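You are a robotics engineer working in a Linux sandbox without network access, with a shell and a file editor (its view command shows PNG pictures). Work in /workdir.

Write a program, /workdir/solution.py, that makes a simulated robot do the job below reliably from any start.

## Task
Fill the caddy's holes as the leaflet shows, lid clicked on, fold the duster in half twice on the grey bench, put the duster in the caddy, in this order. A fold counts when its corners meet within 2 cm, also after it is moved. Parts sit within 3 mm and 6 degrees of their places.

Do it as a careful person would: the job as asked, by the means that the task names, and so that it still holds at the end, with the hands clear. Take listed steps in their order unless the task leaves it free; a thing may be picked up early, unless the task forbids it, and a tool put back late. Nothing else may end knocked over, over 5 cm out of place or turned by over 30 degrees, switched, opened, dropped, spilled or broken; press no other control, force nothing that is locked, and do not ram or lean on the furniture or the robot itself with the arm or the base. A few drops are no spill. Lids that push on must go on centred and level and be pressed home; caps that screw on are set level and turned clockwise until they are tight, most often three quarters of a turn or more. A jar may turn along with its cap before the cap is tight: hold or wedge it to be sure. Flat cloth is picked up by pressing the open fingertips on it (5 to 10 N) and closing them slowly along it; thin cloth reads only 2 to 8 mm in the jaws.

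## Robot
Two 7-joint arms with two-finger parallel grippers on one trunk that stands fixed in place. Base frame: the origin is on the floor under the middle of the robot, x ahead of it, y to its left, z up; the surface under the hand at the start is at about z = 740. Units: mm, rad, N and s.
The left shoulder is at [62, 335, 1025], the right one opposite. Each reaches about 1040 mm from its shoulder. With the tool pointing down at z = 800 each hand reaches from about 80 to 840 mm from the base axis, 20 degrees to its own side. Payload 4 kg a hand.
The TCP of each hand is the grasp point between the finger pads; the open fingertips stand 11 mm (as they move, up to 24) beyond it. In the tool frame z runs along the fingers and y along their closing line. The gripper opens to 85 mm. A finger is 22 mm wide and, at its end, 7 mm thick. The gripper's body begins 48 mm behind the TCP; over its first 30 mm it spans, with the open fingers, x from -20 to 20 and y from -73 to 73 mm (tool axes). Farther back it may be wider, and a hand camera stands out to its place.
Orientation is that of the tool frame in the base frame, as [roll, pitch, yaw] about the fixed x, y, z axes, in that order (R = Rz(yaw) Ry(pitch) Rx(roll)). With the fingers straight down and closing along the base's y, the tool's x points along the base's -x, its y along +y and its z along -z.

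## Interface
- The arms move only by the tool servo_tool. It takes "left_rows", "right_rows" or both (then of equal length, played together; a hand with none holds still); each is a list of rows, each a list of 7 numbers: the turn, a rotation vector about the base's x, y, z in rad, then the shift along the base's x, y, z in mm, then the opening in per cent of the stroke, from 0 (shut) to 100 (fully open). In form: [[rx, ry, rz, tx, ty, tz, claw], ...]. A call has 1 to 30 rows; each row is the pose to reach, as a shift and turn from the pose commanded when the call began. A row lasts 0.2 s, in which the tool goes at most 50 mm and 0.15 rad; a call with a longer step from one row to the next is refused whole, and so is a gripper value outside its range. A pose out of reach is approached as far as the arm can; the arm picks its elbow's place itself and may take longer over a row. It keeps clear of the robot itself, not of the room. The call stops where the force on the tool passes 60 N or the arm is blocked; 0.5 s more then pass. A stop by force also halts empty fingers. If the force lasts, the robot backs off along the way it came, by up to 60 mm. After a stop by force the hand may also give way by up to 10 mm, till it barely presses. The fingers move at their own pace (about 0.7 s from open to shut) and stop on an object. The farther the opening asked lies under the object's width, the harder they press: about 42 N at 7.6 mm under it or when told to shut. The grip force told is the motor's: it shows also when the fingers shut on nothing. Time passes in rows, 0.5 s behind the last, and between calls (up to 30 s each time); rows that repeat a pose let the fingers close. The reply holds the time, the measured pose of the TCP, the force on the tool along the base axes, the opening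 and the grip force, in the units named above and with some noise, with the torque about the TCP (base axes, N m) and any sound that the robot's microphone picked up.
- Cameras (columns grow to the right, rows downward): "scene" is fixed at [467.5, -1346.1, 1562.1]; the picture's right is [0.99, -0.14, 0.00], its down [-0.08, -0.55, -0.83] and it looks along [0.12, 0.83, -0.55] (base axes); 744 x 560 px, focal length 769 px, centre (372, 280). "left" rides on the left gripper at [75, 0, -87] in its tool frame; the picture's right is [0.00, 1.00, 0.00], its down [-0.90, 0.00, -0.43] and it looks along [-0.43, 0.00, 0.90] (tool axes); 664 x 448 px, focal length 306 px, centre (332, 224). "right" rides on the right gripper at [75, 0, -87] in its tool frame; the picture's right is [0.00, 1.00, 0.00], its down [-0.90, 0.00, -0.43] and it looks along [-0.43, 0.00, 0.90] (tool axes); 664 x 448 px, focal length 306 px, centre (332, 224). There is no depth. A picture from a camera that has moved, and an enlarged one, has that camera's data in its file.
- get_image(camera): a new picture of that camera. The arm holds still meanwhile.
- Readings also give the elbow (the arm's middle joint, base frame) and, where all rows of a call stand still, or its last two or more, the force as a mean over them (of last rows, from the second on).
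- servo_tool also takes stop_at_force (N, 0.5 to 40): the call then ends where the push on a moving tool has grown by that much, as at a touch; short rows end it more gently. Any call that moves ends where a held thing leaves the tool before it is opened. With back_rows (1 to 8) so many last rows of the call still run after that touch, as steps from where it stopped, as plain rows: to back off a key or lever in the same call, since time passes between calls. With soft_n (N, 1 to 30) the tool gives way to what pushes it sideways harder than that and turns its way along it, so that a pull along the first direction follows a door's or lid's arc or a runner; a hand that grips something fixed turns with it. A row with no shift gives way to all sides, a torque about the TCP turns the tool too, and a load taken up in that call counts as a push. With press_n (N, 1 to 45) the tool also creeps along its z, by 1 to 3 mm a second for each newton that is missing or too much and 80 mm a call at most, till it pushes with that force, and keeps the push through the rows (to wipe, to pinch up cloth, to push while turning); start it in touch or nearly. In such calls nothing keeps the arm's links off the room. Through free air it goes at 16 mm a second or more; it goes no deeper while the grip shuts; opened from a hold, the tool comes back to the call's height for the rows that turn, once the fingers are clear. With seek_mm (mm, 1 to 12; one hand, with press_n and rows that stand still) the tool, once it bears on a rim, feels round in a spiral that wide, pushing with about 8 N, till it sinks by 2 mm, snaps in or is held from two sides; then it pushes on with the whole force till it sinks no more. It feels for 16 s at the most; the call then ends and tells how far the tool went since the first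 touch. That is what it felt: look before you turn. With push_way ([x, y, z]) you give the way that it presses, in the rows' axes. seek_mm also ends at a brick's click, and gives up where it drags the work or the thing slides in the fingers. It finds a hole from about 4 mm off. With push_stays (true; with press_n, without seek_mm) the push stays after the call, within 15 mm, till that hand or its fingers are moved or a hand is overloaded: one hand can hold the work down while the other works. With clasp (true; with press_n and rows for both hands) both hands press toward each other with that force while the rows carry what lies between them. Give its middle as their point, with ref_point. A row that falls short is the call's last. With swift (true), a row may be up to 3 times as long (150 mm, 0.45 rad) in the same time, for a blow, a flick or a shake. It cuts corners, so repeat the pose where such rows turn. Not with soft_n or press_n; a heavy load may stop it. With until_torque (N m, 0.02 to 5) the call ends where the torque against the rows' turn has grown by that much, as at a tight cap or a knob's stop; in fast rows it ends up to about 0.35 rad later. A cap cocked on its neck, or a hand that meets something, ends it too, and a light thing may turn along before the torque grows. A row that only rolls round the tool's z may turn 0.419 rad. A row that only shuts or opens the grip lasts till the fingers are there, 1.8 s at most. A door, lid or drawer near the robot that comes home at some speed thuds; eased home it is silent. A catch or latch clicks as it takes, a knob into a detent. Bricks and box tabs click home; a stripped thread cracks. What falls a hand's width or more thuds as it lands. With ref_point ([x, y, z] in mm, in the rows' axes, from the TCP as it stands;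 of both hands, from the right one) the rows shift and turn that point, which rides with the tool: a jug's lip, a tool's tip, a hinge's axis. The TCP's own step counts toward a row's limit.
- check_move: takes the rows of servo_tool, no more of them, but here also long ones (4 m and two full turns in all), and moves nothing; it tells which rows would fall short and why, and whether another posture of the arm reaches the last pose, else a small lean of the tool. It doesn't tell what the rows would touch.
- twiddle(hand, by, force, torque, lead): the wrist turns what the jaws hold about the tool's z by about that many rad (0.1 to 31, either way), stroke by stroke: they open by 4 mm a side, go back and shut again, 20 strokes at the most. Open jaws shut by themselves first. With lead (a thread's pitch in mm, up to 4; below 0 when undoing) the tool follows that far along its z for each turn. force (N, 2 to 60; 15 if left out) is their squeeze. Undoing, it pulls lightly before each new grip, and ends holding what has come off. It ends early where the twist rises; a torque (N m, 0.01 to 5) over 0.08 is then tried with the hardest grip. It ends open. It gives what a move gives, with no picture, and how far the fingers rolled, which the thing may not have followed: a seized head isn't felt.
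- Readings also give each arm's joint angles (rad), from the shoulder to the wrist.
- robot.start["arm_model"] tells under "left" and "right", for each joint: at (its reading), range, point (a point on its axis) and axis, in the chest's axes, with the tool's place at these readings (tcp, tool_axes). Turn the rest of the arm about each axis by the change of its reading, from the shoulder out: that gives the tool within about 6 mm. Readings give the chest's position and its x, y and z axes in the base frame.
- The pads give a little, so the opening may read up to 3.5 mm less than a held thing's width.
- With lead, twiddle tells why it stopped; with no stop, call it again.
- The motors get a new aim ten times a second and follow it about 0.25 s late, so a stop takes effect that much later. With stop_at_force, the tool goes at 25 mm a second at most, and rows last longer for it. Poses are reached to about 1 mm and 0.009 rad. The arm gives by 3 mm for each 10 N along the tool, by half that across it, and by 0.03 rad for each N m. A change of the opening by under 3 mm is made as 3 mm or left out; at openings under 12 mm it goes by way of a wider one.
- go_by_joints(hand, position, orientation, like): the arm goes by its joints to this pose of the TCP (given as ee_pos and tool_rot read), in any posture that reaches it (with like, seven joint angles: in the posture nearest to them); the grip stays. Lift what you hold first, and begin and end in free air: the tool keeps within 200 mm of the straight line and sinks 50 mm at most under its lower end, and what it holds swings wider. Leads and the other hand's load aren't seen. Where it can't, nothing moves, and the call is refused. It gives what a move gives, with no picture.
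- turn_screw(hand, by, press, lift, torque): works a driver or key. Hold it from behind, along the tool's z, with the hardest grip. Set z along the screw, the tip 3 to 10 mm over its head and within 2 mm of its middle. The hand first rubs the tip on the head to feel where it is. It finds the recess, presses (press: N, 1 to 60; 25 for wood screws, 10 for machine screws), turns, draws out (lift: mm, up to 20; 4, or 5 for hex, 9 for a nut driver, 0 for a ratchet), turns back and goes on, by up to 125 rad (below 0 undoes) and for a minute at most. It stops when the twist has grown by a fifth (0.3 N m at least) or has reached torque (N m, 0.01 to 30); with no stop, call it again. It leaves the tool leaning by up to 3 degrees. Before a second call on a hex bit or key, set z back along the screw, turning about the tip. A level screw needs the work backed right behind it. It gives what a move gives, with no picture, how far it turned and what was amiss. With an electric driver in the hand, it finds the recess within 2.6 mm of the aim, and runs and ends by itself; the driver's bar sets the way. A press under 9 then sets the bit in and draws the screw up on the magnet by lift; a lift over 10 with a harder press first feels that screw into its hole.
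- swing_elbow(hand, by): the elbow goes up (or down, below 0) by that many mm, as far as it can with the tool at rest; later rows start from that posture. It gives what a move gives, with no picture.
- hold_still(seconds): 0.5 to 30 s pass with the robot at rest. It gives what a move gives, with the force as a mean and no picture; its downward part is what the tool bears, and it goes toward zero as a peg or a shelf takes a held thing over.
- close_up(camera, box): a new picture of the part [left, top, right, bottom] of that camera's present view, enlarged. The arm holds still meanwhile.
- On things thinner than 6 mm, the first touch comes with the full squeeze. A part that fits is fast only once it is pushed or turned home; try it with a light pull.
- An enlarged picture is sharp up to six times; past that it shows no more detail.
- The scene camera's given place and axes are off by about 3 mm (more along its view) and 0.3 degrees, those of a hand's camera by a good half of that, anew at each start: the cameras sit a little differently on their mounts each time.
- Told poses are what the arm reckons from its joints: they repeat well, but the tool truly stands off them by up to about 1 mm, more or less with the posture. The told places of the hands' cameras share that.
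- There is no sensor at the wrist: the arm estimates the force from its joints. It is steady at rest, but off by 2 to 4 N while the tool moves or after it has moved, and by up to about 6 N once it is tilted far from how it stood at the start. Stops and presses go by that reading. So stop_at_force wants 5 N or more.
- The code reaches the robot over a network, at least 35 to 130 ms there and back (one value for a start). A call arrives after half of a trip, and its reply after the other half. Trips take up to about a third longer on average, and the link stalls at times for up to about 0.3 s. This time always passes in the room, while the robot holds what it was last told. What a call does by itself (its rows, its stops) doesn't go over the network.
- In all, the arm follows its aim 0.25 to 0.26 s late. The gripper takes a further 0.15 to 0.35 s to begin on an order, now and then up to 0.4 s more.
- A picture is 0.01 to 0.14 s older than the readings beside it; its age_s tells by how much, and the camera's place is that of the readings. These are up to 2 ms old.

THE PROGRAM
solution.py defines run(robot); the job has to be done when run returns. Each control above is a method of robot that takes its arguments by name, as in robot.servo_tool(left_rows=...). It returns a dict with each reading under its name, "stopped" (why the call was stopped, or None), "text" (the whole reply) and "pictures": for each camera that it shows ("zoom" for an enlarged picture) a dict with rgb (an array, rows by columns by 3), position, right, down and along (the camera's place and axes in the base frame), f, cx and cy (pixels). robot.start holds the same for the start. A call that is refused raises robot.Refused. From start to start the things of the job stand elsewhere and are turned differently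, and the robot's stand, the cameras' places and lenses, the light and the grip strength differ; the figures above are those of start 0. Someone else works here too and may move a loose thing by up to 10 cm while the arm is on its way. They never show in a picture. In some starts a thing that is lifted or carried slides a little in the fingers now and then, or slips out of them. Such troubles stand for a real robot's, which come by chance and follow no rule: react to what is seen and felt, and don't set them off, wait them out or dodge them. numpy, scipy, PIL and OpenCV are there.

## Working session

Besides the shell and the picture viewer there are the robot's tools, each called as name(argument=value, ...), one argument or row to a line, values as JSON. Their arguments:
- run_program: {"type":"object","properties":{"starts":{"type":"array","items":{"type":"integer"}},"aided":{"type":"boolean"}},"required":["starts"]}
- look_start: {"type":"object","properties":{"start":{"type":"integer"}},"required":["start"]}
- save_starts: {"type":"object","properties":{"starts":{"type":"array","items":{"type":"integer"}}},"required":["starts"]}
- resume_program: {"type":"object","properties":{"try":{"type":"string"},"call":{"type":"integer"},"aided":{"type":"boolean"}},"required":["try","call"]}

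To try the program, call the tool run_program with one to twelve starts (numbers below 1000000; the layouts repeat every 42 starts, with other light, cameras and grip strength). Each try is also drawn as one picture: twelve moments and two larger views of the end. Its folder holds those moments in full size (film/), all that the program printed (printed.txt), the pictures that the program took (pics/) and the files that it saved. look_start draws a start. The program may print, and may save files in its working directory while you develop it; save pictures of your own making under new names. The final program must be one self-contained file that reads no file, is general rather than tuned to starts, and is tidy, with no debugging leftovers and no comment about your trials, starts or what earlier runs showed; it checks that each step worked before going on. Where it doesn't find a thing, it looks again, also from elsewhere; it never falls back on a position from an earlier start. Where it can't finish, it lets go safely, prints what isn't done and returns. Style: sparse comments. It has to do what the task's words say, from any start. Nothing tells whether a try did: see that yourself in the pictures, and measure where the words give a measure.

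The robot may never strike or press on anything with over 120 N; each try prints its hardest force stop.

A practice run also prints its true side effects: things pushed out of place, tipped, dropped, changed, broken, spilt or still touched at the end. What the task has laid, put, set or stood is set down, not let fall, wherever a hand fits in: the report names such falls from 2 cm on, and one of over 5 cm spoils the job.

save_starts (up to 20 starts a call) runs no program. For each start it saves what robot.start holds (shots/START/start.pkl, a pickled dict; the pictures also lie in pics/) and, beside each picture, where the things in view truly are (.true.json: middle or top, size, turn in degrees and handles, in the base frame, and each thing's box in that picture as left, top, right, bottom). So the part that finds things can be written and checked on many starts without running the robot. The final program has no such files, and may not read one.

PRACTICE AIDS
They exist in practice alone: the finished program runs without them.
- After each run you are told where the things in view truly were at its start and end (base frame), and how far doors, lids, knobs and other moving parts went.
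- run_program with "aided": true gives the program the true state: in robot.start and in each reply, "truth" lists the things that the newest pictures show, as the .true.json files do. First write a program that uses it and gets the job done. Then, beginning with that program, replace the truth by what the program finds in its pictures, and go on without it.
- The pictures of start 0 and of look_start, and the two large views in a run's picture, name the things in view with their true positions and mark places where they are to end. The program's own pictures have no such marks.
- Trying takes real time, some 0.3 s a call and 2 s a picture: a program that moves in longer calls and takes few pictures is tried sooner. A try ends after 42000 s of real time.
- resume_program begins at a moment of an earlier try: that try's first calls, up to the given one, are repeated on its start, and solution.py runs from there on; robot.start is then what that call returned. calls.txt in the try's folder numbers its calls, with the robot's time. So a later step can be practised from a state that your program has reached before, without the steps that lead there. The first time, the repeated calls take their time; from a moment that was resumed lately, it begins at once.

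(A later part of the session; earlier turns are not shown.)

```bash
cd /workdir; cat src/d_parts.py
```

```text
PITCHES = (0.0, 0.2, -0.2, 0.4, -0.35, 0.6)
CAN_TOP = CADDY_FLOOR + 42
LID_SEAT = CADDY_FLOOR + 34.5
HOVER = 56.0
PAD_MIDDLE = 12 * UP


def grip_point(name, pose, axes):
    """Where the TCP is when it holds a part that rests in this pose."""
    width, height, depth = GRIPS[name]
    above_ground = width / 2 if is_lying(pose[1]) else height
    depth = min(depth, (above_ground - 1.5 - 9 * abs(axes[2, 0])) / -axes[2, 2])
    return pose[0] + height * pose[1][:, 2] - (fingertip(width) - depth) * axes[:, 2]


def headroom(name, axes):
    """How far a hand rises from its grip to be clear of a part."""
    return (GRIPS[name][0] / 2 if is_lying(axes) else SIZES[name][1] - GRIPS[name][1]) + 42


def heading_of(axes):
    return bearing(across(axes[:, 1]))


def slipped(hold, axes, slid, tilt):
    """A hold after the part has slid down and tipped between the pads."""
    spin = turn(np.multiply.outer(tilt, [0, 1, 0]))
    origin = hold[0] - np.multiply.outer(slid, axes[2]) - PAD_MIDDLE
    return PAD_MIDDLE + (spin @ origin[..., None])[..., 0], spin @ hold[1]


def cheapest(options):
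    best = min(options, key=lambda option: option[0], default=None)
    if best is None:
        raise Failed("the arms have no way to do it")
    return best


class Filler:
    """Puts the parts into the caddy. A hold is a part's pose in the tool frame."""

    def __init__(self, place):
        self.place, self.rig = place, place.rig
        self.hand = self.part = self.hold = self.source = self.lost_at = None
        self.fell = self.upside_down = False
        self.empty, self.fitted, self.tilt = [], set(), 0.0

    def seat(self, name):
        if name == "lid":
            return at(self.place.parts["can"][0], LID_SEAT), turn(self.place.caddy[2] * UP)
        return at(out_of(self.place.caddy, HOLES[name]), CADDY_FLOOR), turn(self.place.caddy[2] * UP)

    def stance(self, hand, name, pose, pitch, turns=None, seated=False):
        """The cost and the tool axes of the best way to hold a part in this pose, headed by one of turns from its yaw."""
        place = self.place
        outward, yaw = bearing(pose[0] - SHOULDER[hand]), row_of(name, *pose)[2]
        balls = hand_balls(GRIPS[name][0] + (10 if seated else 22))
        parked = placed(hand_balls(STROKE), *PARK[OTHER[hand]])
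        options = [(math.inf, None)]
        for swing in turns or np.arange(0, 6.28, math.pi / (2 if name == "bar" else 12)):
            axes = tool_axes(yaw + swing, pitch)
            pos = grip_point(name, pose, axes)
            effort = max(strain(hand, pos, axes), strain(hand, at(pos, 890), axes))
            if effort >= 1:
                continue
            swept = np.concatenate([placed(balls, pos + z * UP, axes) for z in (0, 25, 60)])
            room = place.clearance(swept, (name, "can") if pose[0][2] > BLOCK_TOP + 12 else (name,), parked)
            if room > 1.5:
                cost = 1.5 * effort ** 2 + 0.15 * abs(wrap(yaw + swing - outward)) + max(0, 12 - room) / 5
                options.append((cost + max(0, 10 - place.heap_distance(swept)) / 6 + 0.3 * seated * abs(math.sin(swing)), axes))
        return cheapest(options)

    def carry_plan(self, hand, name, source, goal, seated=False, turns=None, pitches=PITCHES, tip_by=0.0):
        """The cheapest (cost, hand, axes to pick with, axes to put down with) between two poses."""
        best = (math.inf, hand, None, None)
        for pitch in pitches:
            if 3 * abs(pitch) < best[0]:
                cost, pick = self.stance(hand, name, source, pitch, turns)
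                if cost < math.inf:
                    more, put = self.stance(hand, name, goal, pitch + tip_by, None if tip_by else turns, seated)
                    best = cheapest([best, (cost + more + 3 * abs(pitch), hand, pick, put)])
        return best

    def free_spots(self, name):
        """Free places on the bench that both hands get at, the best first."""
        place = self.place
        spots = lattice(np.arange(320, 700, 20), np.arange(-260, 460, 20), [BENCH_Z])
        room = place.room_on_bench(spots) + 25
        for other, (origin, _) in place.parts.items():
            if other != name:
                room = np.minimum(room, np.linalg.norm(spots[:, :2] - origin[:2], axis=1) - SIZES[other][0])
        if len(place.heap):
            room = np.minimum(room, np.linalg.norm(spots[:, None, :2] - place.heap, axis=2).min(1))
        far = np.max([np.linalg.norm(spots[:, :2] - SHOULDER[hand][:2], axis=1) for hand in HANDS], 0)
        cost = np.maximum(far - 600, 0) / 60 + np.maximum(130 - room, 0) / 30 + np.abs(spots[:, 1]) / 400
        return spots[room > 65][np.argsort(cost[room > 65])]

    def ways_onward(self, name):
        """Plans that take a standing part to its seat, or to where the other hand gets it."""
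        source, seat = self.place.parts[name], self.seat(name)
        plans = [(*self.carry_plan(hand, name, source, seat, True), None) for hand in HANDS]
        if cheapest(plans)[0] > 4:
            for spot, hand in itertools.product(self.free_spots(name)[:12:6], HANDS):
                last = nearer_hand(seat[0])
                goal = spot, turn(bearing(spot - SHOULDER[last]) * UP)
                cost, *first = self.carry_plan(hand, name, source, goal)
                if cost < math.inf and norm(spot - source[0]) > 40:
                    plans.append((cost + 2 + self.carry_plan(last, name, goal, seat, True)[0], *first, goal))
        return plans

    def ways_up(self, name):
        """Plans that stand a lying part up, or lay it where that can be done."""
        source, plans = self.place.parts[name], []
        for spot, hand in itertools.product(self.free_spots(name)[:24:8], HANDS):
            outward = bearing(spot - SHOULDER[hand])
            upright = spot, turn(outward * UP)
            laid = pose_of(resting(name, self.place.ground, True), at(spot, outward + math.pi))
            for swing, pitches, tip_by in ((math.pi, (0.9, 1.05), -math.pi / 2), (0.0, (-0.55, -0.7), math.pi / 2)):
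                plans.append((*self.carry_plan(hand, name, source, upright, False, [swing], pitches, tip_by), upright))
                cost, *rest = self.carry_plan(hand, name, source, laid, False, [swing])
                plans.append((cost + 8, *rest, laid))
        return plans

    def sight(self, hand, name, seated=False):
        """Looks closely at a resting part and takes its exact place."""
        place = self.place
        origin, axes = place.parts[name]
        lying, known = is_lying(axes), row_of(name, origin, axes)
        view = self.rig.peer(hand, origin + SIZES[name][1] * 0.6 * axes[:, 2], 55).without([], place.heap)
        poses = resting(name, place.ground, True) if lying else standing(origin[2])
        spin = 0.04 if lying else 0.07 * (name == "bar")
        rows = lattice(np.arange(-15, 16, 2.5), np.arange(-15, 16, 2.5), np.arange(-12, 13, 3) * spin if spin else [0])
        row, score = search(SHAPES[name].above(BLOCK_TOP - origin[2] if seated else -1), [view], poses, known + rows, (1, 1, spin), 1.5, 0.4, 2)
        note("sight", name, row, score, row - known)
        found = score > (0.2 if seated else 0.27)
        if found:
            place.parts[name] = pose_of(poses, row)
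        return found

    def settle(self, hand, pos, axes):
        """Takes out what is left between the hand and a pose."""
        rig = self.rig
        if norm(rig.pos(hand) - pos) > 0.35 or Rotation.from_matrix(rig.axes(hand) @ axes.T).magnitude() > 0.006:
            rig.move(hand, pos, axes, speed=40)

    def come_over(self, hand, name, pose, axes):
        above = grip_point(name, pose, axes) + headroom(name, pose[1]) * UP
        self.place.travel(hand, above, axes, claw=min(GRIPS[name][0] + 22, STROKE))

    def grasp(self, hand, name, pose, axes):
        rig, pos = self.rig, grip_point(name, pose, axes)
        rig.move(hand, at(pos, rig.pos(hand)[2] - 15), axes)
        rig.move(hand, pos, axes, speed=60, stop_at_force=12)
        if rig.pos(hand)[2] > pos[2] + 4:
            raise Failed(f"the fingers met something at the {name}")
        self.settle(hand, pos, axes)
        rig.jaws({hand: GRIPS[name][0] - 10}, 4)
        note("grip", name, rig.width(hand), rig.state[hand + "_finger_force"], rig.pos(hand) - pos)
        self.check_grip(name)

    def pick(self, hand, name, axes):
        place, rig, planned = self.place, self.rig, self.place.parts[name]
        self.come_over(hand, name, planned, axes)
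        if not self.sight(hand, name):
            raise Failed(f"the {name} is not where it was")
        pose = place.parts[name]
        axes = pose[1] @ planned[1].T @ axes
        self.grasp(hand, name, pose, axes)
        del place.parts[name]
        self.source, self.tilt = (pose, axes), 0.0
        self.hold = rig.axes(hand).T @ (pose[0] - rig.pos(hand)) * [1, 0, 1], axes.T @ pose[1]
        rig.shift(hand, 26 * UP, speed=80)

    def holds(self, name):
        return abs(self.rig.width(self.hand) - GRIPS[name][0] + 1) < 3.5 and self.rig.claw[self.hand] < GRIPS[name][0] - 5

    def check_grip(self, name):
        if not self.holds(name):
            raise Failed(f"the {name} is not in the jaws")

    def held_pose(self, hand):
        return self.rig.pos(hand) + self.rig.axes(hand) @ self.hold[0], self.rig.axes(hand) @ self.hold[1]

    def carry(self, hand, name, origin, axes):
        """Brings the held part to a place and makes up for how it has moved in the fingers; gives the hand's axes."""
        rig, height = self.rig, SIZES[name][1]
        self.check_grip(name)
        axes = axes @ hinge(1, -self.tilt)
        load = np.concatenate([part_balls(name, self.hold[0] - sunk * axes[2], self.hold[1]) for sunk in (0, height / 4)])
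        self.place.travel(hand, origin - axes @ self.hold[0], axes, load=load)
        self.check_grip(name)
        slid, tilt = self.sight_hold(hand, name)
        if slid or tilt:
            self.hold, self.tilt, axes = slipped(self.hold, axes, slid, tilt), self.tilt + tilt, axes @ hinge(1, -tilt)
            rig.reach({hand: [(origin - axes @ self.hold[0], axes)]}, speed=60)
        return axes

    def sight_hold(self, hand, name):
        """How far the held part has slid down and tipped in the fingers."""
        pos, axes, height = self.rig.pos(hand), self.rig.axes(hand), SIZES[name][1]
        origin, own = self.held_pose(hand)
        view = self.rig.peer(hand, origin + 0.6 * height * own[:, 2], 50)
        view.open = np.ones_like(view.open)
        tilts = [0] if name in ("can", "lid") else np.arange(-11, 12) * 0.04
        slid, tilt, x, y = lattice(np.arange(-4, 0.55 * height, 1), tilts, (-1, 0, 1), (-0.6, 0, 0.6)).T
        origins, turned = slipped(self.hold, axes, slid, tilt)
        poses = pos + (origins + np.c_[x, y, 0 * x]) @ axes.T, axes @ turned
        scores = SHAPES[name].edge_score([view], *poses, 0.5) * (1 + SHAPES[name].tone_score([view], *poses))
        moved = (slid > 2) | (np.abs(tilt) > 0.05)
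        best = np.argmax(scores * (1 - 0.08 * moved - 0.004 * np.abs(slid) - 0.02 * np.abs(x)))
        note("slide", name, slid[best], tilt[best], scores[best] / 2, true_hold(self.rig, hand, name, origin, own))
        return moved[best] * max(slid[best], 0), tilt[best] * (abs(tilt[best]) > 0.05)

    def sight_caddy(self, hand, name, held):
        """Takes the caddy's exact place from a close view of its holes."""
        place = self.place
        view = self.rig.peer(hand, at(self.seat(name)[0], BLOCK_TOP), 95).without([held] + place.hulls())
        shape = block_shape(PARTS[PARTS.index(name):])
        hole = at(HOLES[name], 0)
        poses = standing(lambda rows: BENCH_Z + rows[:, 3], pivot=hole)
        start = np.array([*out_of(place.caddy, hole)[:2], place.caddy[2], 0])
        rows = start + lattice(np.arange(-12, 13, 3), np.arange(-12, 13, 3), (-0.04, 0, 0.04), [0])
        matches = [search(shape, [view], poses, some, (1, 1, 0.01, 1), 2, 0.5, 2) for some in (start[None], rows)]
        row, score = max(matches, key=lambda match: match[1])
        note("block", name, (row - start) * [1, 1, 57.3, 1], score, shape.edge_score([view], *poses(row[None]), 0.5))
        if score < 0.2 or shape.edge_score([view], *poses(row[None]), 0.5)[0] < 0.48 or abs(row[3]) > 5:
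            raise Failed("the caddy is not where it was")
        place.set_caddy(at(pose_of(poses, row)[0], row[2]))

    def sight_can(self, hand, held):
        origin, axes = self.seat("can")
        view = self.rig.peer(hand, at(origin, CAN_TOP), 55).without([held])
        rim = Shape([(25, 0), (25, 1)]).ring(25, 0, 60, 1).spot("cream", [(8, 0, -4), (0, 12, -4), (0, -12, -4)])
        rows = at(origin, 0) + lattice(np.arange(-12, 13, 2), np.arange(-12, 13, 2), [0])
        row, score = search(rim, [view], standing(CAN_TOP), rows, (1, 1, 0), 1.2, 0.4, 1)
        note("rim", row[:2] - origin[:2], score)
        if score < 0.3:
            raise Failed("the open can is not where it was")
        self.place.parts["can"] = at(row, origin[2]), axes

    def hover_offset(self, name, axes):
        """From its target to where a held part leaves the camera a free view of it."""
        radius, height = SIZES[name]
        ahead, eye = at(way(heading_of(axes)), 0), axes @ (CAMERA_AT - self.hold[0])
        hidden = max(radius + (radius - eye @ ahead) * (HOVER + z) / (eye[2] - z) for z in (0, height))
        return HOVER * UP - (hidden + radius + 8) * ahead

    def insert(self, hand, name, axes):
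        place, rig = self.place, self.rig
        planned = place.caddy[2]
        mouth = CAN_TOP if name == "lid" else BLOCK_TOP
        axes = self.carry(hand, name, at(self.seat(name)[0], mouth) + self.hover_offset(name, axes), axes)
        held = part_hull(name, *self.held_pose(hand), 3)
        if name == "lid":
            self.sight_can(hand, held)
        else:
            self.sight_caddy(hand, name, held)
        axes, seat = turn((place.caddy[2] - planned) * UP) @ axes, self.seat(name)
        home = seat[0] - axes @ self.hold[0]
        entry = home + (mouth - seat[0][2]) * UP
        rig.move(hand, at(home, rig.pos(hand)[2]), axes, speed=90)
        rig.move(hand, entry + 4 * UP, axes, speed=60, stop_at_force=12)
        self.check_grip(name)
        if rig.pos(hand)[2] > entry[2] + 8:
            raise Failed(f"the {name} met something on its way down")
        self.settle(hand, entry + 4 * UP, axes)
        rig.sounds = ""
        rig.move(hand, entry - 6 * UP, axes, speed=15)
        on_rim = rig.pos(hand)[2] > entry[2] - 2.7
        note("entry", name, rig.pos(hand) - entry, rig.force(hand))
        self.check_grip(name)
        if on_rim:
            rig.shift(hand, 3 * UP)
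            self.feel_round(hand)
        elif name != "lid":
            rig.shift(hand, (home[2] - rig.pos(hand)[2]) * UP, speed=20)
        note("home", name, rig.pos(hand) - home, rig.force(hand))
        if rig.pos(hand)[2] > home[2] + (5.5 if name == "lid" else 8):
            self.upside_down = self.fell and name == "lid"
            raise Failed(f"the {name} did not go into its hole")
        self.let_go(hand, name, seat)
        if name == "lid":
            self.press_lid(hand, axes)
        if not self.is_seated(hand, name) and self.missing([name]):
            self.square_up(name)

    def square_up(self, name):
        """Squeezes a part that leans in its hole upright, across the block and then along it."""
        seat = self.seat(name)
        self.hand = hand = nearer_hand(seat[0])
        stances = [cheapest([self.stance(hand, name, seat, pitch, (swing, swing + math.pi), True) for pitch in PITCHES])
                   for swing in (0, math.pi / 2)]
        if name == "lid" or cheapest(stances)[1] is None:
            raise Failed(f"the {name} does not sit in its place")
        for _, axes in stances:
            if axes is not None and name not in self.place.parts:
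                self.place.parts[name] = seat
                self.come_over(hand, name, seat, axes)
                self.open_wide(hand, name, grip_point(name, seat, axes))
                self.grasp(hand, name, seat, axes)
                self.let_go(hand, name, seat)
                self.is_seated(hand, name)
        self.place.parts.setdefault(name, seat)

    def is_seated(self, hand, name):
        parts, seat = self.place.parts, self.seat(name)
        parts[name] = seat
        note("seated?", name, tz(self.rig, name))
        if not self.sight(hand, name, True) or norm(parts[name][0] - seat[0]) > (9 if name == "lid" else 4.5):
            del parts[name]
        return name in parts

    def missing(self, names):
        """Those of these parts that no slanting look at the block shows in their places."""
        place = self.place
        for tilt in (0.4, 0.3, -0.3):
            if names:
                middle, slant = out_of(place.caddy, HOLES["stick"]), across(way(place.caddy[2]))
                hand = nearer_hand(middle)
                place.overlook(middle, 280, slant=tilt * slant * math.copysign(1, slant @ (middle - SHOULDER[hand][:2])))
                names = [name for name in names if not self.is_seated(hand, name)]
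            if names:
                place.seek_caddy()
        return names

    def feel_round(self, hand):
        self.rig.jaws({hand: self.rig.claw[hand]}, 2, press_n=8, seek_mm=4, push_way=[0, 0, -1])

    def press_lid(self, hand, axes):
        """Presses the middle of the lid with the fingertips, harder and harder till it clicks."""
        rig = self.rig
        clear = rig.pos(hand)
        corner = [-7 * np.sign(round(axes[2, 0], 1)), 0, fingertip(12)]
        touch = self.place.parts["lid"][0] + 12.5 * UP - axes @ corner
        rig.jaws({hand: 12}, 2)
        rig.move(hand, touch + 8 * UP, axes, speed=70)
        rig.move(hand, touch + 2 * UP, axes, speed=12)
        for force in (8, 15, 22, 30, 38, 45):
            if force == 15 and rig.pos(hand)[2] > touch[2] + 3.5:
                self.feel_round(hand)
            if force <= 15 or "snap" not in rig.sounds:
                rig.jaws({hand: 12}, 2, press_n=force, push_way=[0, 0, -1])
                note("press", force, rig.pos(hand) - touch, rig.force(hand), rig.sounds)
        rig.shift(hand, 15 * UP, speed=40)
        rig.move(hand, clear, axes, claw=70)
        if "snap" not in rig.sounds:
            self.upside_down = self.fell
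            raise Failed("the lid did not click on")

    def open_wide(self, hand, name, pos):
        """Opens the jaws for a part as far as there is room with the hand at this place."""
        widths = GRIPS[name][0] + np.array([10, 18, 26])
        rooms = np.array([self.place.clearance(placed(hand_balls(width), pos, self.rig.axes(hand)), [name]) for width in widths])
        self.rig.jaws({hand: widths[rooms > min(rooms[0], 5) - 0.3].max()}, 3)

    def let_go(self, hand, name, pose):
        self.open_wide(hand, name, self.rig.pos(hand))
        self.place.parts[name] = pose
        self.rig.shift(hand, headroom(name, pose[1]) * UP, speed=60)

    def set_down(self, hand, name, pose, axes):
        axes = self.carry(hand, name, pose[0] + 30 * UP, axes)
        self.rig.move(hand, pose[0] - axes @ self.hold[0] - 2 * UP, axes, speed=25, stop_at_force=10)
        self.let_go(hand, name, (pose[0], axes @ self.hold[1]))

    def turn_over(self, giver, name, spot):
        """Passes the held part to the other hand, which takes it by its other end and stands it on the spot."""
        place, rig, taker = self.place, self.rig, OTHER[giver]
        width, height, depth = GRIPS[name]
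        pitch = math.asin(self.source[1][2, 0]) + math.pi / 2
        self.carry(giver, name, at((min(spot[0], 520), 0), 930), tool_axes(-SIDE[giver] * math.pi / 2, pitch))
        axes = leaning(0.0, [0, SIDE[giver] * math.pi / 2])
        foot = fingertip(width) - depth + height
        pos = self.held_pose(giver)[0] - (foot - SIZES[name][1]) * axes[:, 2]
        place.travel(taker, pos - 90 * axes[:, 2], axes, claw=width + 20)
        rig.move(taker, pos, axes, speed=60)
        rig.jaws({taker: width - 10}, 4)
        if abs(rig.width(taker) - width) > 4:
            rig.jaws({taker: STROKE})
            rig.shift(taker, -90 * axes[:, 2])
            raise Failed(f"the {name} could not be passed from hand to hand")
        rig.jaws({giver: width + 20}, 3)
        rig.shift(giver, -90 * rig.axes(giver)[:, 2])
        self.hand, self.hold, self.tilt = taker, (foot * UP, tool_axes(0.0).T), 0.0
        self.source, self.upside_down = ((spot, np.eye(3)), tool_axes(0.0)), False
        place.park(giver)
        self.set_down(taker, name, *self.source)

    def ways_aside(self, name):
        """Plans that stand a part on a free spot."""
        goals = [(spot, np.eye(3)) for spot in self.free_spots(None)[:12:6]]
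        return [(*self.carry_plan(hand, name, self.place.parts[name], goal), goal) for goal in goals for hand in HANDS]

    def advance(self, name):
        """Carries a part one stage on its way, or a neighbour out of the way; tells whether the part is in its place."""
        parts = self.place.parts
        plans = [(*plan, name) for plan in (self.ways_up if is_lying(parts[name][1]) else self.ways_onward)(name)]
        for other in PARTS[PARTS.index(name) + 1:]:
            blocked = all(plan[0] == math.inf for plan in plans)
            if blocked and other in parts and not is_lying(parts[other][1]) and norm(parts[other][0] - parts[name][0]) < 110:
                plans += [(*plan, other) for plan in self.ways_aside(other)]
        cost, hand, pick, put, goal, name = cheapest(plans + [(math.inf, None, None, None, None, name)])
        note("plan", name, np.array([p[0] for p in plans]), hand, goal is None)
        if cost == math.inf:
            raise Failed(f"no hand can take the {name} to its place")
        self.hand, self.part = hand, name
        self.place.park(OTHER[hand])
        self.pick(hand, name, pick)
        if self.upside_down:
            self.turn_over(hand, name, self.free_spots(name)[0])
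        elif goal is not None:
            self.set_down(hand, name, goal, put)
        else:
            self.insert(hand, name, put)
            return True
        return False

    def recover(self, name):
        """Frees the hand after a trouble, and forgets where the part is unless it is in sight."""
        place, rig, hand = self.place, self.rig, self.hand
        if name not in place.parts:
            self.lost_at = rig.pos(hand)
        rig.shift(hand, max(0.0, 850 - rig.pos(hand)[2]) * UP, speed=60)
        if self.holds(name) and name not in place.parts:
            with contextlib.suppress(Failed):
                self.set_down(hand, name, *self.source)
                self.lost_at = None
        self.fell |= name not in place.parts
        if name in place.parts and not self.sight(hand, name):
            self.forget(name)
        place.seek_caddy()

    def forget(self, name):
        spot = row_of(name, *self.place.parts.pop(name))[:2]
        self.empty.append(spot)
        self.lost_at = spot if self.lost_at is None else self.lost_at

    def fit(self, name):
        self.lost_at, self.empty, self.fell, self.upside_down = None, [], False, False
        for _ in range(20):
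            self.hand = None
            if name not in self.place.parts:
                self.place.seek_part(name, self.lost_at, self.empty)
            try:
                if self.advance(name):
                    self.fitted.add(name)
                    return
            except Failed as trouble:
                print(f"{trouble}; trying again")
                note("TROUBLE", trouble)
                if self.hand is None:
                    self.forget(name)
                else:
                    with contextlib.suppress(Failed):
                        self.recover(self.part)
        raise Failed(f"the {name} could not be put in its place")

    def fill(self):
        """Fits the parts in the leaflet's order, and again those that are then not seen in their places."""
        for _ in range(3):
            for name in PARTS:
                if name not in self.fitted:
                    self.fit(name)
            for name in self.missing(PARTS[1:]):
                try:
                    self.square_up(name)
                except Failed:
                    self.fitted.remove(name)
            if len(self.fitted) == len(PARTS):
                return
        raise Failed("the parts do not stay in their places")
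```

```bash
cd /workdir; cat src/e_outline.py src/f_cloth.py
```

```text
CLOTH = 312.0
HALF = CLOTH / 2
CLOTH_Z = BENCH_Z + 1.5
Tip = collections.namedtuple("Tip", "point outward angle doubt index")


def corner_gap(view, corner, z):
    """How far apart the corners of the layers lie that a close view shows round a corner (x, y, outward)."""
    steps = np.arange(-30, 60, 0.25)
    pixels = view.project(out_of(corner + [0, 0, 0.75 * math.pi], lattice(steps, steps, [z]))).reshape(len(steps), -1, 2)
    cloth = cv2.GaussianBlur(sample(view.yellow().astype(np.float32), pixels), (0, 0), 2) > 0.5
    if cloth.mean() < 0.1:
        return math.inf
    gx, gy = np.gradient(cv2.GaussianBlur(sample(view.log[..., 1], pixels), (0, 0), 0.7))
    xx, xy, yy = (cv2.GaussianBlur(product, (0, 0), 3) for product in (gx * gx, gx * gy, gy * gy))
    strong, weak = (np.sqrt(np.maximum(xx + yy + sign * np.hypot(xx - yy, 2 * xy), 0) / 2) for sign in (1, -1))
    marks = ndimage.label(strong - weak > 1.5 * np.median(weak[cloth]) + 0.0005)[0]
    hems = (marks > 0) & (np.bincount(marks.ravel())[marks] > 20)
    fields = ndimage.label(ndimage.distance_transform_edt(cloth & ~hems) > 12)[0]
    top = steps[np.argwhere(fields == np.bincount(fields[fields > 0], minlength=1).argmax())]
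    points, fullness = steps[np.argwhere(cloth)], cv2.GaussianBlur(cloth.astype(np.float32), (0, 0), 9)[cloth]
    foremost, *beside = [np.argmin(points @ way(angle)) for angle in (0.785, 0.25, 1.32)]
    tips = np.array([top[top.sum(1).argmin()] - 4, points[foremost]] + [points[i] for i in beside if fullness[i] < 0.41])
    return np.linalg.norm(tips[:, None] - tips, axis=2).max()


class Outline:
    """The duster's outline on the bench: anticlockwise points 2 mm apart round what all views show as yellow."""

    def __init__(self, views, middle, z=CLOTH_Z, least=3000):
        steps = np.arange(-380, 380.0)
        places = at(middle, z) + np.dstack([*np.meshgrid(steps, steps), np.zeros((len(steps),) * 2)])
        pixels = [view.project(places).astype(np.float32) for view in views]
        seen = np.array([cv2.remap(view.open, p, None, cv2.INTER_LINEAR) > 0.99 for view, p in zip(views, pixels)])
        self.masks = [view.yellow().astype(np.float32) for view in views]
        yellow = np.array([cv2.remap(mask, p, None, cv2.INTER_LINEAR) for mask, p in zip(self.masks, pixels)])
        cover = cv2.GaussianBlur(np.where(seen, yellow, 1).min(0) * seen.any(0), (0, 0), 1.5) > 0.5
        contours = cv2.findContours(cover.astype(np.uint8), cv2.RETR_EXTERNAL, cv2.CHAIN_APPROX_NONE)[0]
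        if not contours or max(map(cv2.contourArea, contours)) < least:
            raise Failed("the duster is not in sight")
        columns, rows = max(contours, key=cv2.contourArea)[::-1, 0].T
        self.views = views
        self.whole = ndimage.minimum_filter(seen.any(0), 9, mode="constant")[rows, columns].all()
        rough = ndimage.gaussian_filter1d(places[rows, columns, :2], 1.5, axis=0, mode="wrap")
        run = np.r_[0, np.cumsum(np.linalg.norm(np.diff(rough, axis=0), axis=1))]
        self.points = np.stack([np.interp(np.arange(0, run[-1], 2), run, axis) for axis in rough.T], 1)
        moments = cv2.moments(self.points.astype(np.float32))
        self.area = moments["m00"]
        self.middle = np.array([moments["m10"], moments["m01"]]) / self.area

    def arm(self, index, first, last):
        """A point, the direction and the roughness of the stretch from first to last millimetre after a point."""
        some = self.points.take(index + np.arange(first // 2, last // 2, np.sign(last - first)), 0, mode="wrap")
        _, spread, directions = np.linalg.svd(some - some.mean(0), full_matrices=False)
        return some.mean(0), directions[0] * np.sign(directions[0] @ (some[-1] - some[0])), spread[1] / math.sqrt(len(some))

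    def tip(self, index):
        """A point of the outline, with the doubt that it is a flat corner: about 1 for a sure one, 3 for an even chance."""
        point, angles = self.points[index], []
        for reach in (100, 44):
            (_, back, rough), (_, ahead, rougher) = self.arm(index, -4, -reach), self.arm(index, 4, reach)
            angles.append(((bearing(back) - bearing(ahead)) % (2 * math.pi), max(rough, rougher)))
        (wide, roughness), (angle, _) = angles
        outward = bearing(-back - ahead)
        near = self.points.take(index + np.arange(-30, 31), 0, mode="wrap")
        fringe = near[:, None] - across(np.gradient(near, axis=0).T).T[:, None] * np.arange(0.5, 8, 0.5)[:, None]
        fringe = np.dstack([fringe, np.full(fringe.shape[:2], CLOTH_Z)])
        spill = sum(sample(mask, view.project(fringe)).sum(1).mean() for mask, view in zip(self.masks, self.views))
        fan = [at(point - r * way(outward + a * angle), CLOTH_Z) for r in range(14, 60, 4) for a in np.linspace(-0.35, 0.35, 7)]
        shading = np.mean([sample(cv2.GaussianBlur(view.tones[..., 2], (0, 0), 1.2), view.project(fan)).std() for view in self.views])
        doubt = 0.8 * abs(wide - math.pi / 2) + 0.3 * abs(angle - math.pi / 2) + 0.2 * roughness + 0.25 * spill + 9 * min(shading, 0.2)
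        return Tip(point, outward, angle, doubt, index)

    def tips(self):
        before, after = (np.roll(self.points, k, 0) - self.points for k in (9, -9))
        angles = (np.arctan2(*before.T[::-1]) - np.arctan2(*after.T[::-1])) % (2 * math.pi)
        return [self.tip(i) for i in np.flatnonzero((angles < 2.5) & (angles == ndimage.minimum_filter1d(angles, 21, mode="wrap")))]

    def corner(self, near, within):
        """The point that stands out most round a corner of about this place and direction."""
        close = np.linalg.norm(self.points - near[:2], axis=1) < within + 25
        point = self.points[np.argmax(np.where(close, self.points @ way(near[2]), -math.inf))]
        if norm(point - near[:2]) > within:
            raise Failed("the duster's corner is not where it should be")
        return point

    def box(self, yaw):
        """The frame, turned nearly by yaw, and the size of the tightest rectangle."""
        yaw += wrap(math.radians(cv2.minAreaRect(self.points.astype(np.float32))[2]) - yaw, math.pi / 2)
        local = np.array(into(np.array([0, 0, yaw]), self.points))
        note("box", np.ptp(local, axis=1), self.area / np.ptp(local, axis=1).prod())
        return at(out_of(np.array([0, 0, yaw]), (local.min(1) + local.max(1)) / 2), yaw), np.ptp(local, axis=1)
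PRESS = {"press_n": 10, "push_way": [0, 0, -1]}
LIGHT_PRESS = {**PRESS, "press_n": 5}


def tip_pose(tip, axes, width=2.0):
    """The pose of a hand whose fingertips are at a point."""
    return tip - fingertip(width) * axes[:, 2] + (8 * abs(axes[2, 0]) + (width / 2 + 6) * abs(axes[2, 1])) * UP, axes


def gap(balls, others):
    return float((np.linalg.norm(balls[:, None, :3] - others[:, :3], axis=2) - others[:, 3] - balls[:, 3:]).min())


def posed_arm(hand, pos, axes, width, joints=None):
    joints = plain_posture(hand, pos, axes) if joints is None else joints
    return np.r_[placed(hand_balls(width), pos, axes), forearm_balls(hand, joints)]


def moved(spot, start, goal):
    """Where a spot (x, y, yaw) gets to as it rides with a frame from start to goal."""
    return at(out_of(goal, into(start, spot)), spot[2] + goal[2] - start[2])


def ahead(frame, by):
    return frame + at(by * way(frame[2]), 0)


def corners_of(edge, length):
    """The corners at the right and at the left end of an edge."""
    return [at(out_of(edge, (0, side * length / 2)), edge[2] + side * math.pi / 4) for side in (-1, 1)]


def corner_spot(tip, edge):
    """Where to pinch a corner so that the ridge runs along the held edge."""
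    side = math.copysign(math.pi / 4, wrap(tip.outward - edge))
    return at(tip.point - 39 * way(tip.outward - side) - 22 * way(tip.outward + side), tip.outward + side)


def carrying(hand, spot, height, tilt=0.0):
    """The cost and the pose of the easy way nearest to a tilt to have the fingertips over a spot (x, y, heading)."""
    outward = unit(spot[:2] - SHOULDER[hand][:2])
    poses = [(abs(lean), tip_pose(at(spot, BENCH_Z + height), leaning(spot[2], tilt + lean * outward))) for lean in np.arange(-4, 12) / 10]
    return cheapest([(lean + 2 * strain(hand, *pose) ** 6, pose) for lean, pose in poses])


def splay(spots, hand, more):
    """The lean that keeps a hand off the other one."""
    inward = spots.get(OTHER[hand], spots[hand])[:2] - spots[hand][:2]
    return unit(inward) * max(0.0, 240 - norm(inward)) / 420 + more * unit(unit(inward) - [0, SIDE[hand]])


class Hands:
    """Pinches cloth up, carries it and lets it go. A spot is x, y and the heading of a hand."""

    def __init__(self, place):
        self.place, self.rig = place, place.rig
        self.opening = 60.0

    def tip(self, hand):
        return self.rig.pos(hand) + fingertip(self.rig.width(hand)) * self.rig.axes(hand)[:, 2]

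    def fault(self, routes, width):
        """By how much the arms would miss their room or their reach on these routes."""
        rig, tracks = self.rig, {hand: [] for hand in routes}
        for legs in zip(*(rig.legs(hand, goals) for hand, goals in routes.items())):
            count = max(2 + int(length / 35 + angle / 0.25) for _, length, angle in legs)
            for hand, (pose, _, _) in zip(routes, legs):
                tracks[hand] += map(pose, np.linspace(0, 1, count)[1:])
        arms, worst = {hand: itertools.repeat(self.place.arm_balls(hand)) for hand in HANDS}, 0.0
        for hand, poses in tracks.items():
            postures = rehearse(hand, rig.joints(hand), poses)
            arms[hand] = [posed_arm(hand, *pose, width, joints) for pose, joints in zip(poses, postures)]
            worst = max(worst, 2 - self.place.clearance(np.concatenate(arms[hand])), 60 * (max(map(joint_strain, postures)) - 1.3))
            worst > 0 and note("FAULT", hand, self.place.clearance(np.concatenate(arms[hand])), max(postures, key=joint_strain), int(np.argmax(list(map(joint_strain, postures)))), len(postures))
        min(map(gap, arms["left"], arms["right"])) < 12 and note("FAULT gap", min(map(gap, arms["left"], arms["right"])), np.argmin(list(map(gap, arms["left"], arms["right"]))), len(poses))
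        return max(worst, 12 - min(map(gap, arms["left"], arms["right"])))

    def approaches(self, poses):
        """Routes for both hands to their poses: straight, or with one hand coming in last from its own side."""
        yield {hand: [pose] for hand, pose in poses.items()}
        for share, late in itertools.product((0.3, 0.7), HANDS):
            pos, axes = poses[late]
            aside = pos + share * (PARK[late][0] - pos)
            swing = wrap(bearing(aside - SHOULDER[late]) - bearing(pos - SHOULDER[late]))
            yield {late: [(aside, turn(swing * UP) @ axes), poses[late]], OTHER[late]: [poses[OTHER[late]]] * 2}

    def go(self, poses, claw):
        """Brings both empty hands to their poses."""
        rig = self.rig
        for allowed in (0, 6):
            for hand in HANDS:
                self.place.straighten(hand, 25 - 3 * allowed)
            routes = next((one for one in self.approaches(poses) if self.fault(one, claw) <= allowed), None)
            if routes:
                rig.follow(routes, dict.fromkeys(HANDS, claw))
                if all(rig.is_at(hand, *poses[hand]) for hand in HANDS):
                    return
            self.withdraw()
        raise Failed("the hands did not reach their places")

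    def withdraw(self):
        """Takes the hands away from each other and parks them."""
        for hand in sorted(HANDS, key=lambda hand: self.fault({hand: [PARK[hand]]}, STROKE)):
            route = {hand: [(0.6 * self.rig.pos(hand) + 0.4 * PARK[hand][0], None)]}
            if self.fault(route, self.rig.width(hand)) <= 8:
                self.rig.follow(route)
            self.place.park(hand)

    def stances(self, hand, spot, heading):
        """The ways to set a hand's fingertips on a spot, as (cost, axes, balls)."""
        found = []
        for pitch in (0, 0.1, -0.1, 0.2, -0.2, 0.4, -0.4, 0.6, -0.6, 0.8):
            pos, axes = tip_pose(at(spot, BENCH_Z), leaning(heading, pitch * way(spot[2])), self.opening)
            effort = max(strain(hand, pos, axes), strain(hand, pos + 70 * UP, axes))
            if effort < 1:
                balls = posed_arm(hand, pos, axes, self.opening)
                room = self.place.clearance(balls)
                balls[-4:, 3] += (15, 28, 35, 35)  # the elbow may sag
                if room > 4:
                    found.append((1.5 * effort ** 2 + max(2 * pitch, -5 * pitch) + max(0, 15 - room) / 6, axes, balls))
        return found

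    def plan(self, spots, ends):
        """The cost and the (spot, axes) of the best pinches at these spots, or half a turn from them, that can be taken to the ends."""
        choices = []
        for hand, spot in spots.items():
            choices.append([])
            for swing in ([0, 0, 0], [0, 0, math.pi]):
                roll = wrap(spot[2] + swing[2] - bearing(spot[:2] - SHOULDER[hand][:2]))
                last = roll + ends[hand][2] - spot[2] - wrap(bearing(ends[hand] - SHOULDER[hand]) - bearing(spot - SHOULDER[hand]))
                stances = self.stances(hand, spot, spot[2] + swing[2]) if abs(last) < 2.3 else []
                later = carrying(hand, ends[hand] + swing, 0)[0] if stances else math.inf
                if later < 2.5:
                    choices[-1] += [(cost + later + 0.2 * (abs(roll) + abs(last)), spot + swing, *rest) for cost, *rest in stances]
        for chosen in sorted(itertools.product(*choices), key=lambda some: sum(option[0] for option in some)):
            if len(chosen) == 1 or gap(chosen[0][3], chosen[1][3]) > 18:
                return sum(option[0] for option in chosen), {hand: option[1:3] for hand, option in zip(spots, chosen)}
        return math.inf, None

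    def over(self, plan, height):
        return {hand: tip_pose(at(spot, BENCH_Z + height), axes, self.opening) for hand, (spot, axes) in plan.items()}

    def stroke(self, shifts, opening, rows, **options):
        """Moves the fingertips evenly along the bench while the jaws go to an opening."""
        rig = self.rig
        rig.play({hand: [(rig.pos(hand) + t * at(shift, 0), rig.axes(hand), rig.claw[hand] + t * (opening - rig.claw[hand]))
                         for t in np.minimum(np.arange(1, rows + 2) / rows, 1)] for hand, shift in shifts.items()}, **options)

    def lift(self, hands, by=70, speed=120):
        self.rig.follow({hand: [(self.rig.pos(hand) + by * UP, None)] for hand in hands}, speed=speed)

    def touch(self, plan, thickness, press):
        for height, speed in ((thickness + 6, 80), (thickness, 14)):
            self.rig.follow({hand: [pose] for hand, pose in self.over(plan, height).items()}, speed=speed)
        self.rig.jaws(dict.fromkeys(plan, self.opening), 1, **press)

    def pinch(self, plan, shifts):
        """Presses the open fingertips on their spots, shuts them along the bench and lifts what they have gathered."""
        rig = self.rig
        self.touch(plan, 1, PRESS)
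        self.stroke(shifts, 0, 11, **PRESS)
        for _ in range(2):
            stuck = {hand: rig.width(hand) for hand in plan if rig.width(hand) > 20}
            if stuck:
                rig.claw.update(stuck)
                rig.jaws(dict.fromkeys(stuck, 0), 7, **PRESS)
        note("shut", [rig.width(h) for h in plan])
        self.lift(plan, 40, 60)
        note("pinched", [rig.width(h) for h in plan], [round(float(rig.axes(h)[2, 0]), 1) for h in plan])
        self.check_hold(plan)
        if max(map(rig.width, plan)) > 12:
            raise Failed("the jaws jammed on the duster")

    def check_hold(self, hands):
        if min(map(self.rig.width, hands)) < 0.5:
            raise Failed("the duster is not in the jaws")

    def sweep(self, choices, speed=130, tilt=0.0):
        """Carries the cloth through the first list of stops that the arms have room for; a stop is a height and spots."""
        for stops, more in itertools.product(choices, (0, 0.15, 0.3, 0.5)):
            routes = {hand: [carrying(hand, spots[hand], height, tilt + splay(spots, hand, more))[1] for height, spots in stops]
                      for hand in stops[0][1]}
            if self.fault(routes, 2) <= 10 * more:
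                break
        else:
            raise Failed("the arms have no room to carry the duster")
        try:
            self.rig.reach(routes, speed=speed)
        finally:
            self.check_hold(routes)

    def release(self, hands, direction, depth, rise=4):
        """Lets a held edge slide off the leading fingers and wipes it down with the others."""
        steps = (0, 0), (0, 0), (0, 1), (3, 4), (depth + 15, rise), (depth + 20, 80)
        routes = {hand: [(self.rig.pos(hand) + at(forward * direction, up), None) for forward, up in steps] for hand in hands}
        self.rig.follow(routes, dict.fromkeys(hands, 26), 40)

    def span(self):
        return norm(self.tip("left") - self.tip("right"))

    def stretch(self, most):
        """Takes the hands apart in small steps until the cloth between them pulls; the first steps show the slack reading."""
        rig, span, pulls = self.rig, self.span(), []
        line, poses = unit(self.tip("left") - self.tip("right")), {hand: (rig.pos(hand), rig.axes(hand)) for hand in HANDS}
        for now in np.arange(min(span, most) - 20, most + 1, 8):
            rig.play({hand: [(pos + (now - span) / 2 * SIDE[hand] * line, axes, 0)] * 3 for hand, (pos, axes) in poses.items()})
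            self.check_hold(HANDS)
            pulls.append((rig.force("right") - rig.force("left")) @ line / 2)
            if len(pulls) > 3:
                before, pull = pulls[-2:] - np.median(pulls[1:-1])
                if pull > 2.2 or min(before, pull) > 1:
                    break
        note("pulls", span, now, np.array(pulls))
        return now - 10

    def let_go(self, middle):
        """Sets down whatever the hands hold of the duster round a place."""
        rig = self.rig
        shut = [hand for hand in HANDS if rig.claw[hand] == 0]
        full = [hand for hand in shut if rig.width(hand) > 0.5]
        held = np.mean([self.tip(hand) for hand in full], 0) if full else at(middle, BENCH_Z)
        if held[2] > BENCH_Z + 60:
            for share, height in ((1, 25), (0.6, 60), (0.3, 60), (1, 200)):
                spots = {hand: at(self.tip(hand)[:2] + share * (middle - held[:2]), split_axes(rig.axes(hand))[0]) for hand in shut}
                routes = {hand: [carrying(hand, spots[hand], h)[1] for h in (held[2] - BENCH_Z, height)] for hand in shut}
                if self.fault(routes, 50) <= 2:
                    rig.follow(routes, speed=120)
                    break
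        if shut:
            rig.jaws(dict.fromkeys(shut, 50), 3)
        rig.follow({hand: [(at(rig.pos(hand), max(rig.pos(hand)[2], 870)), None)] for hand in HANDS})
```

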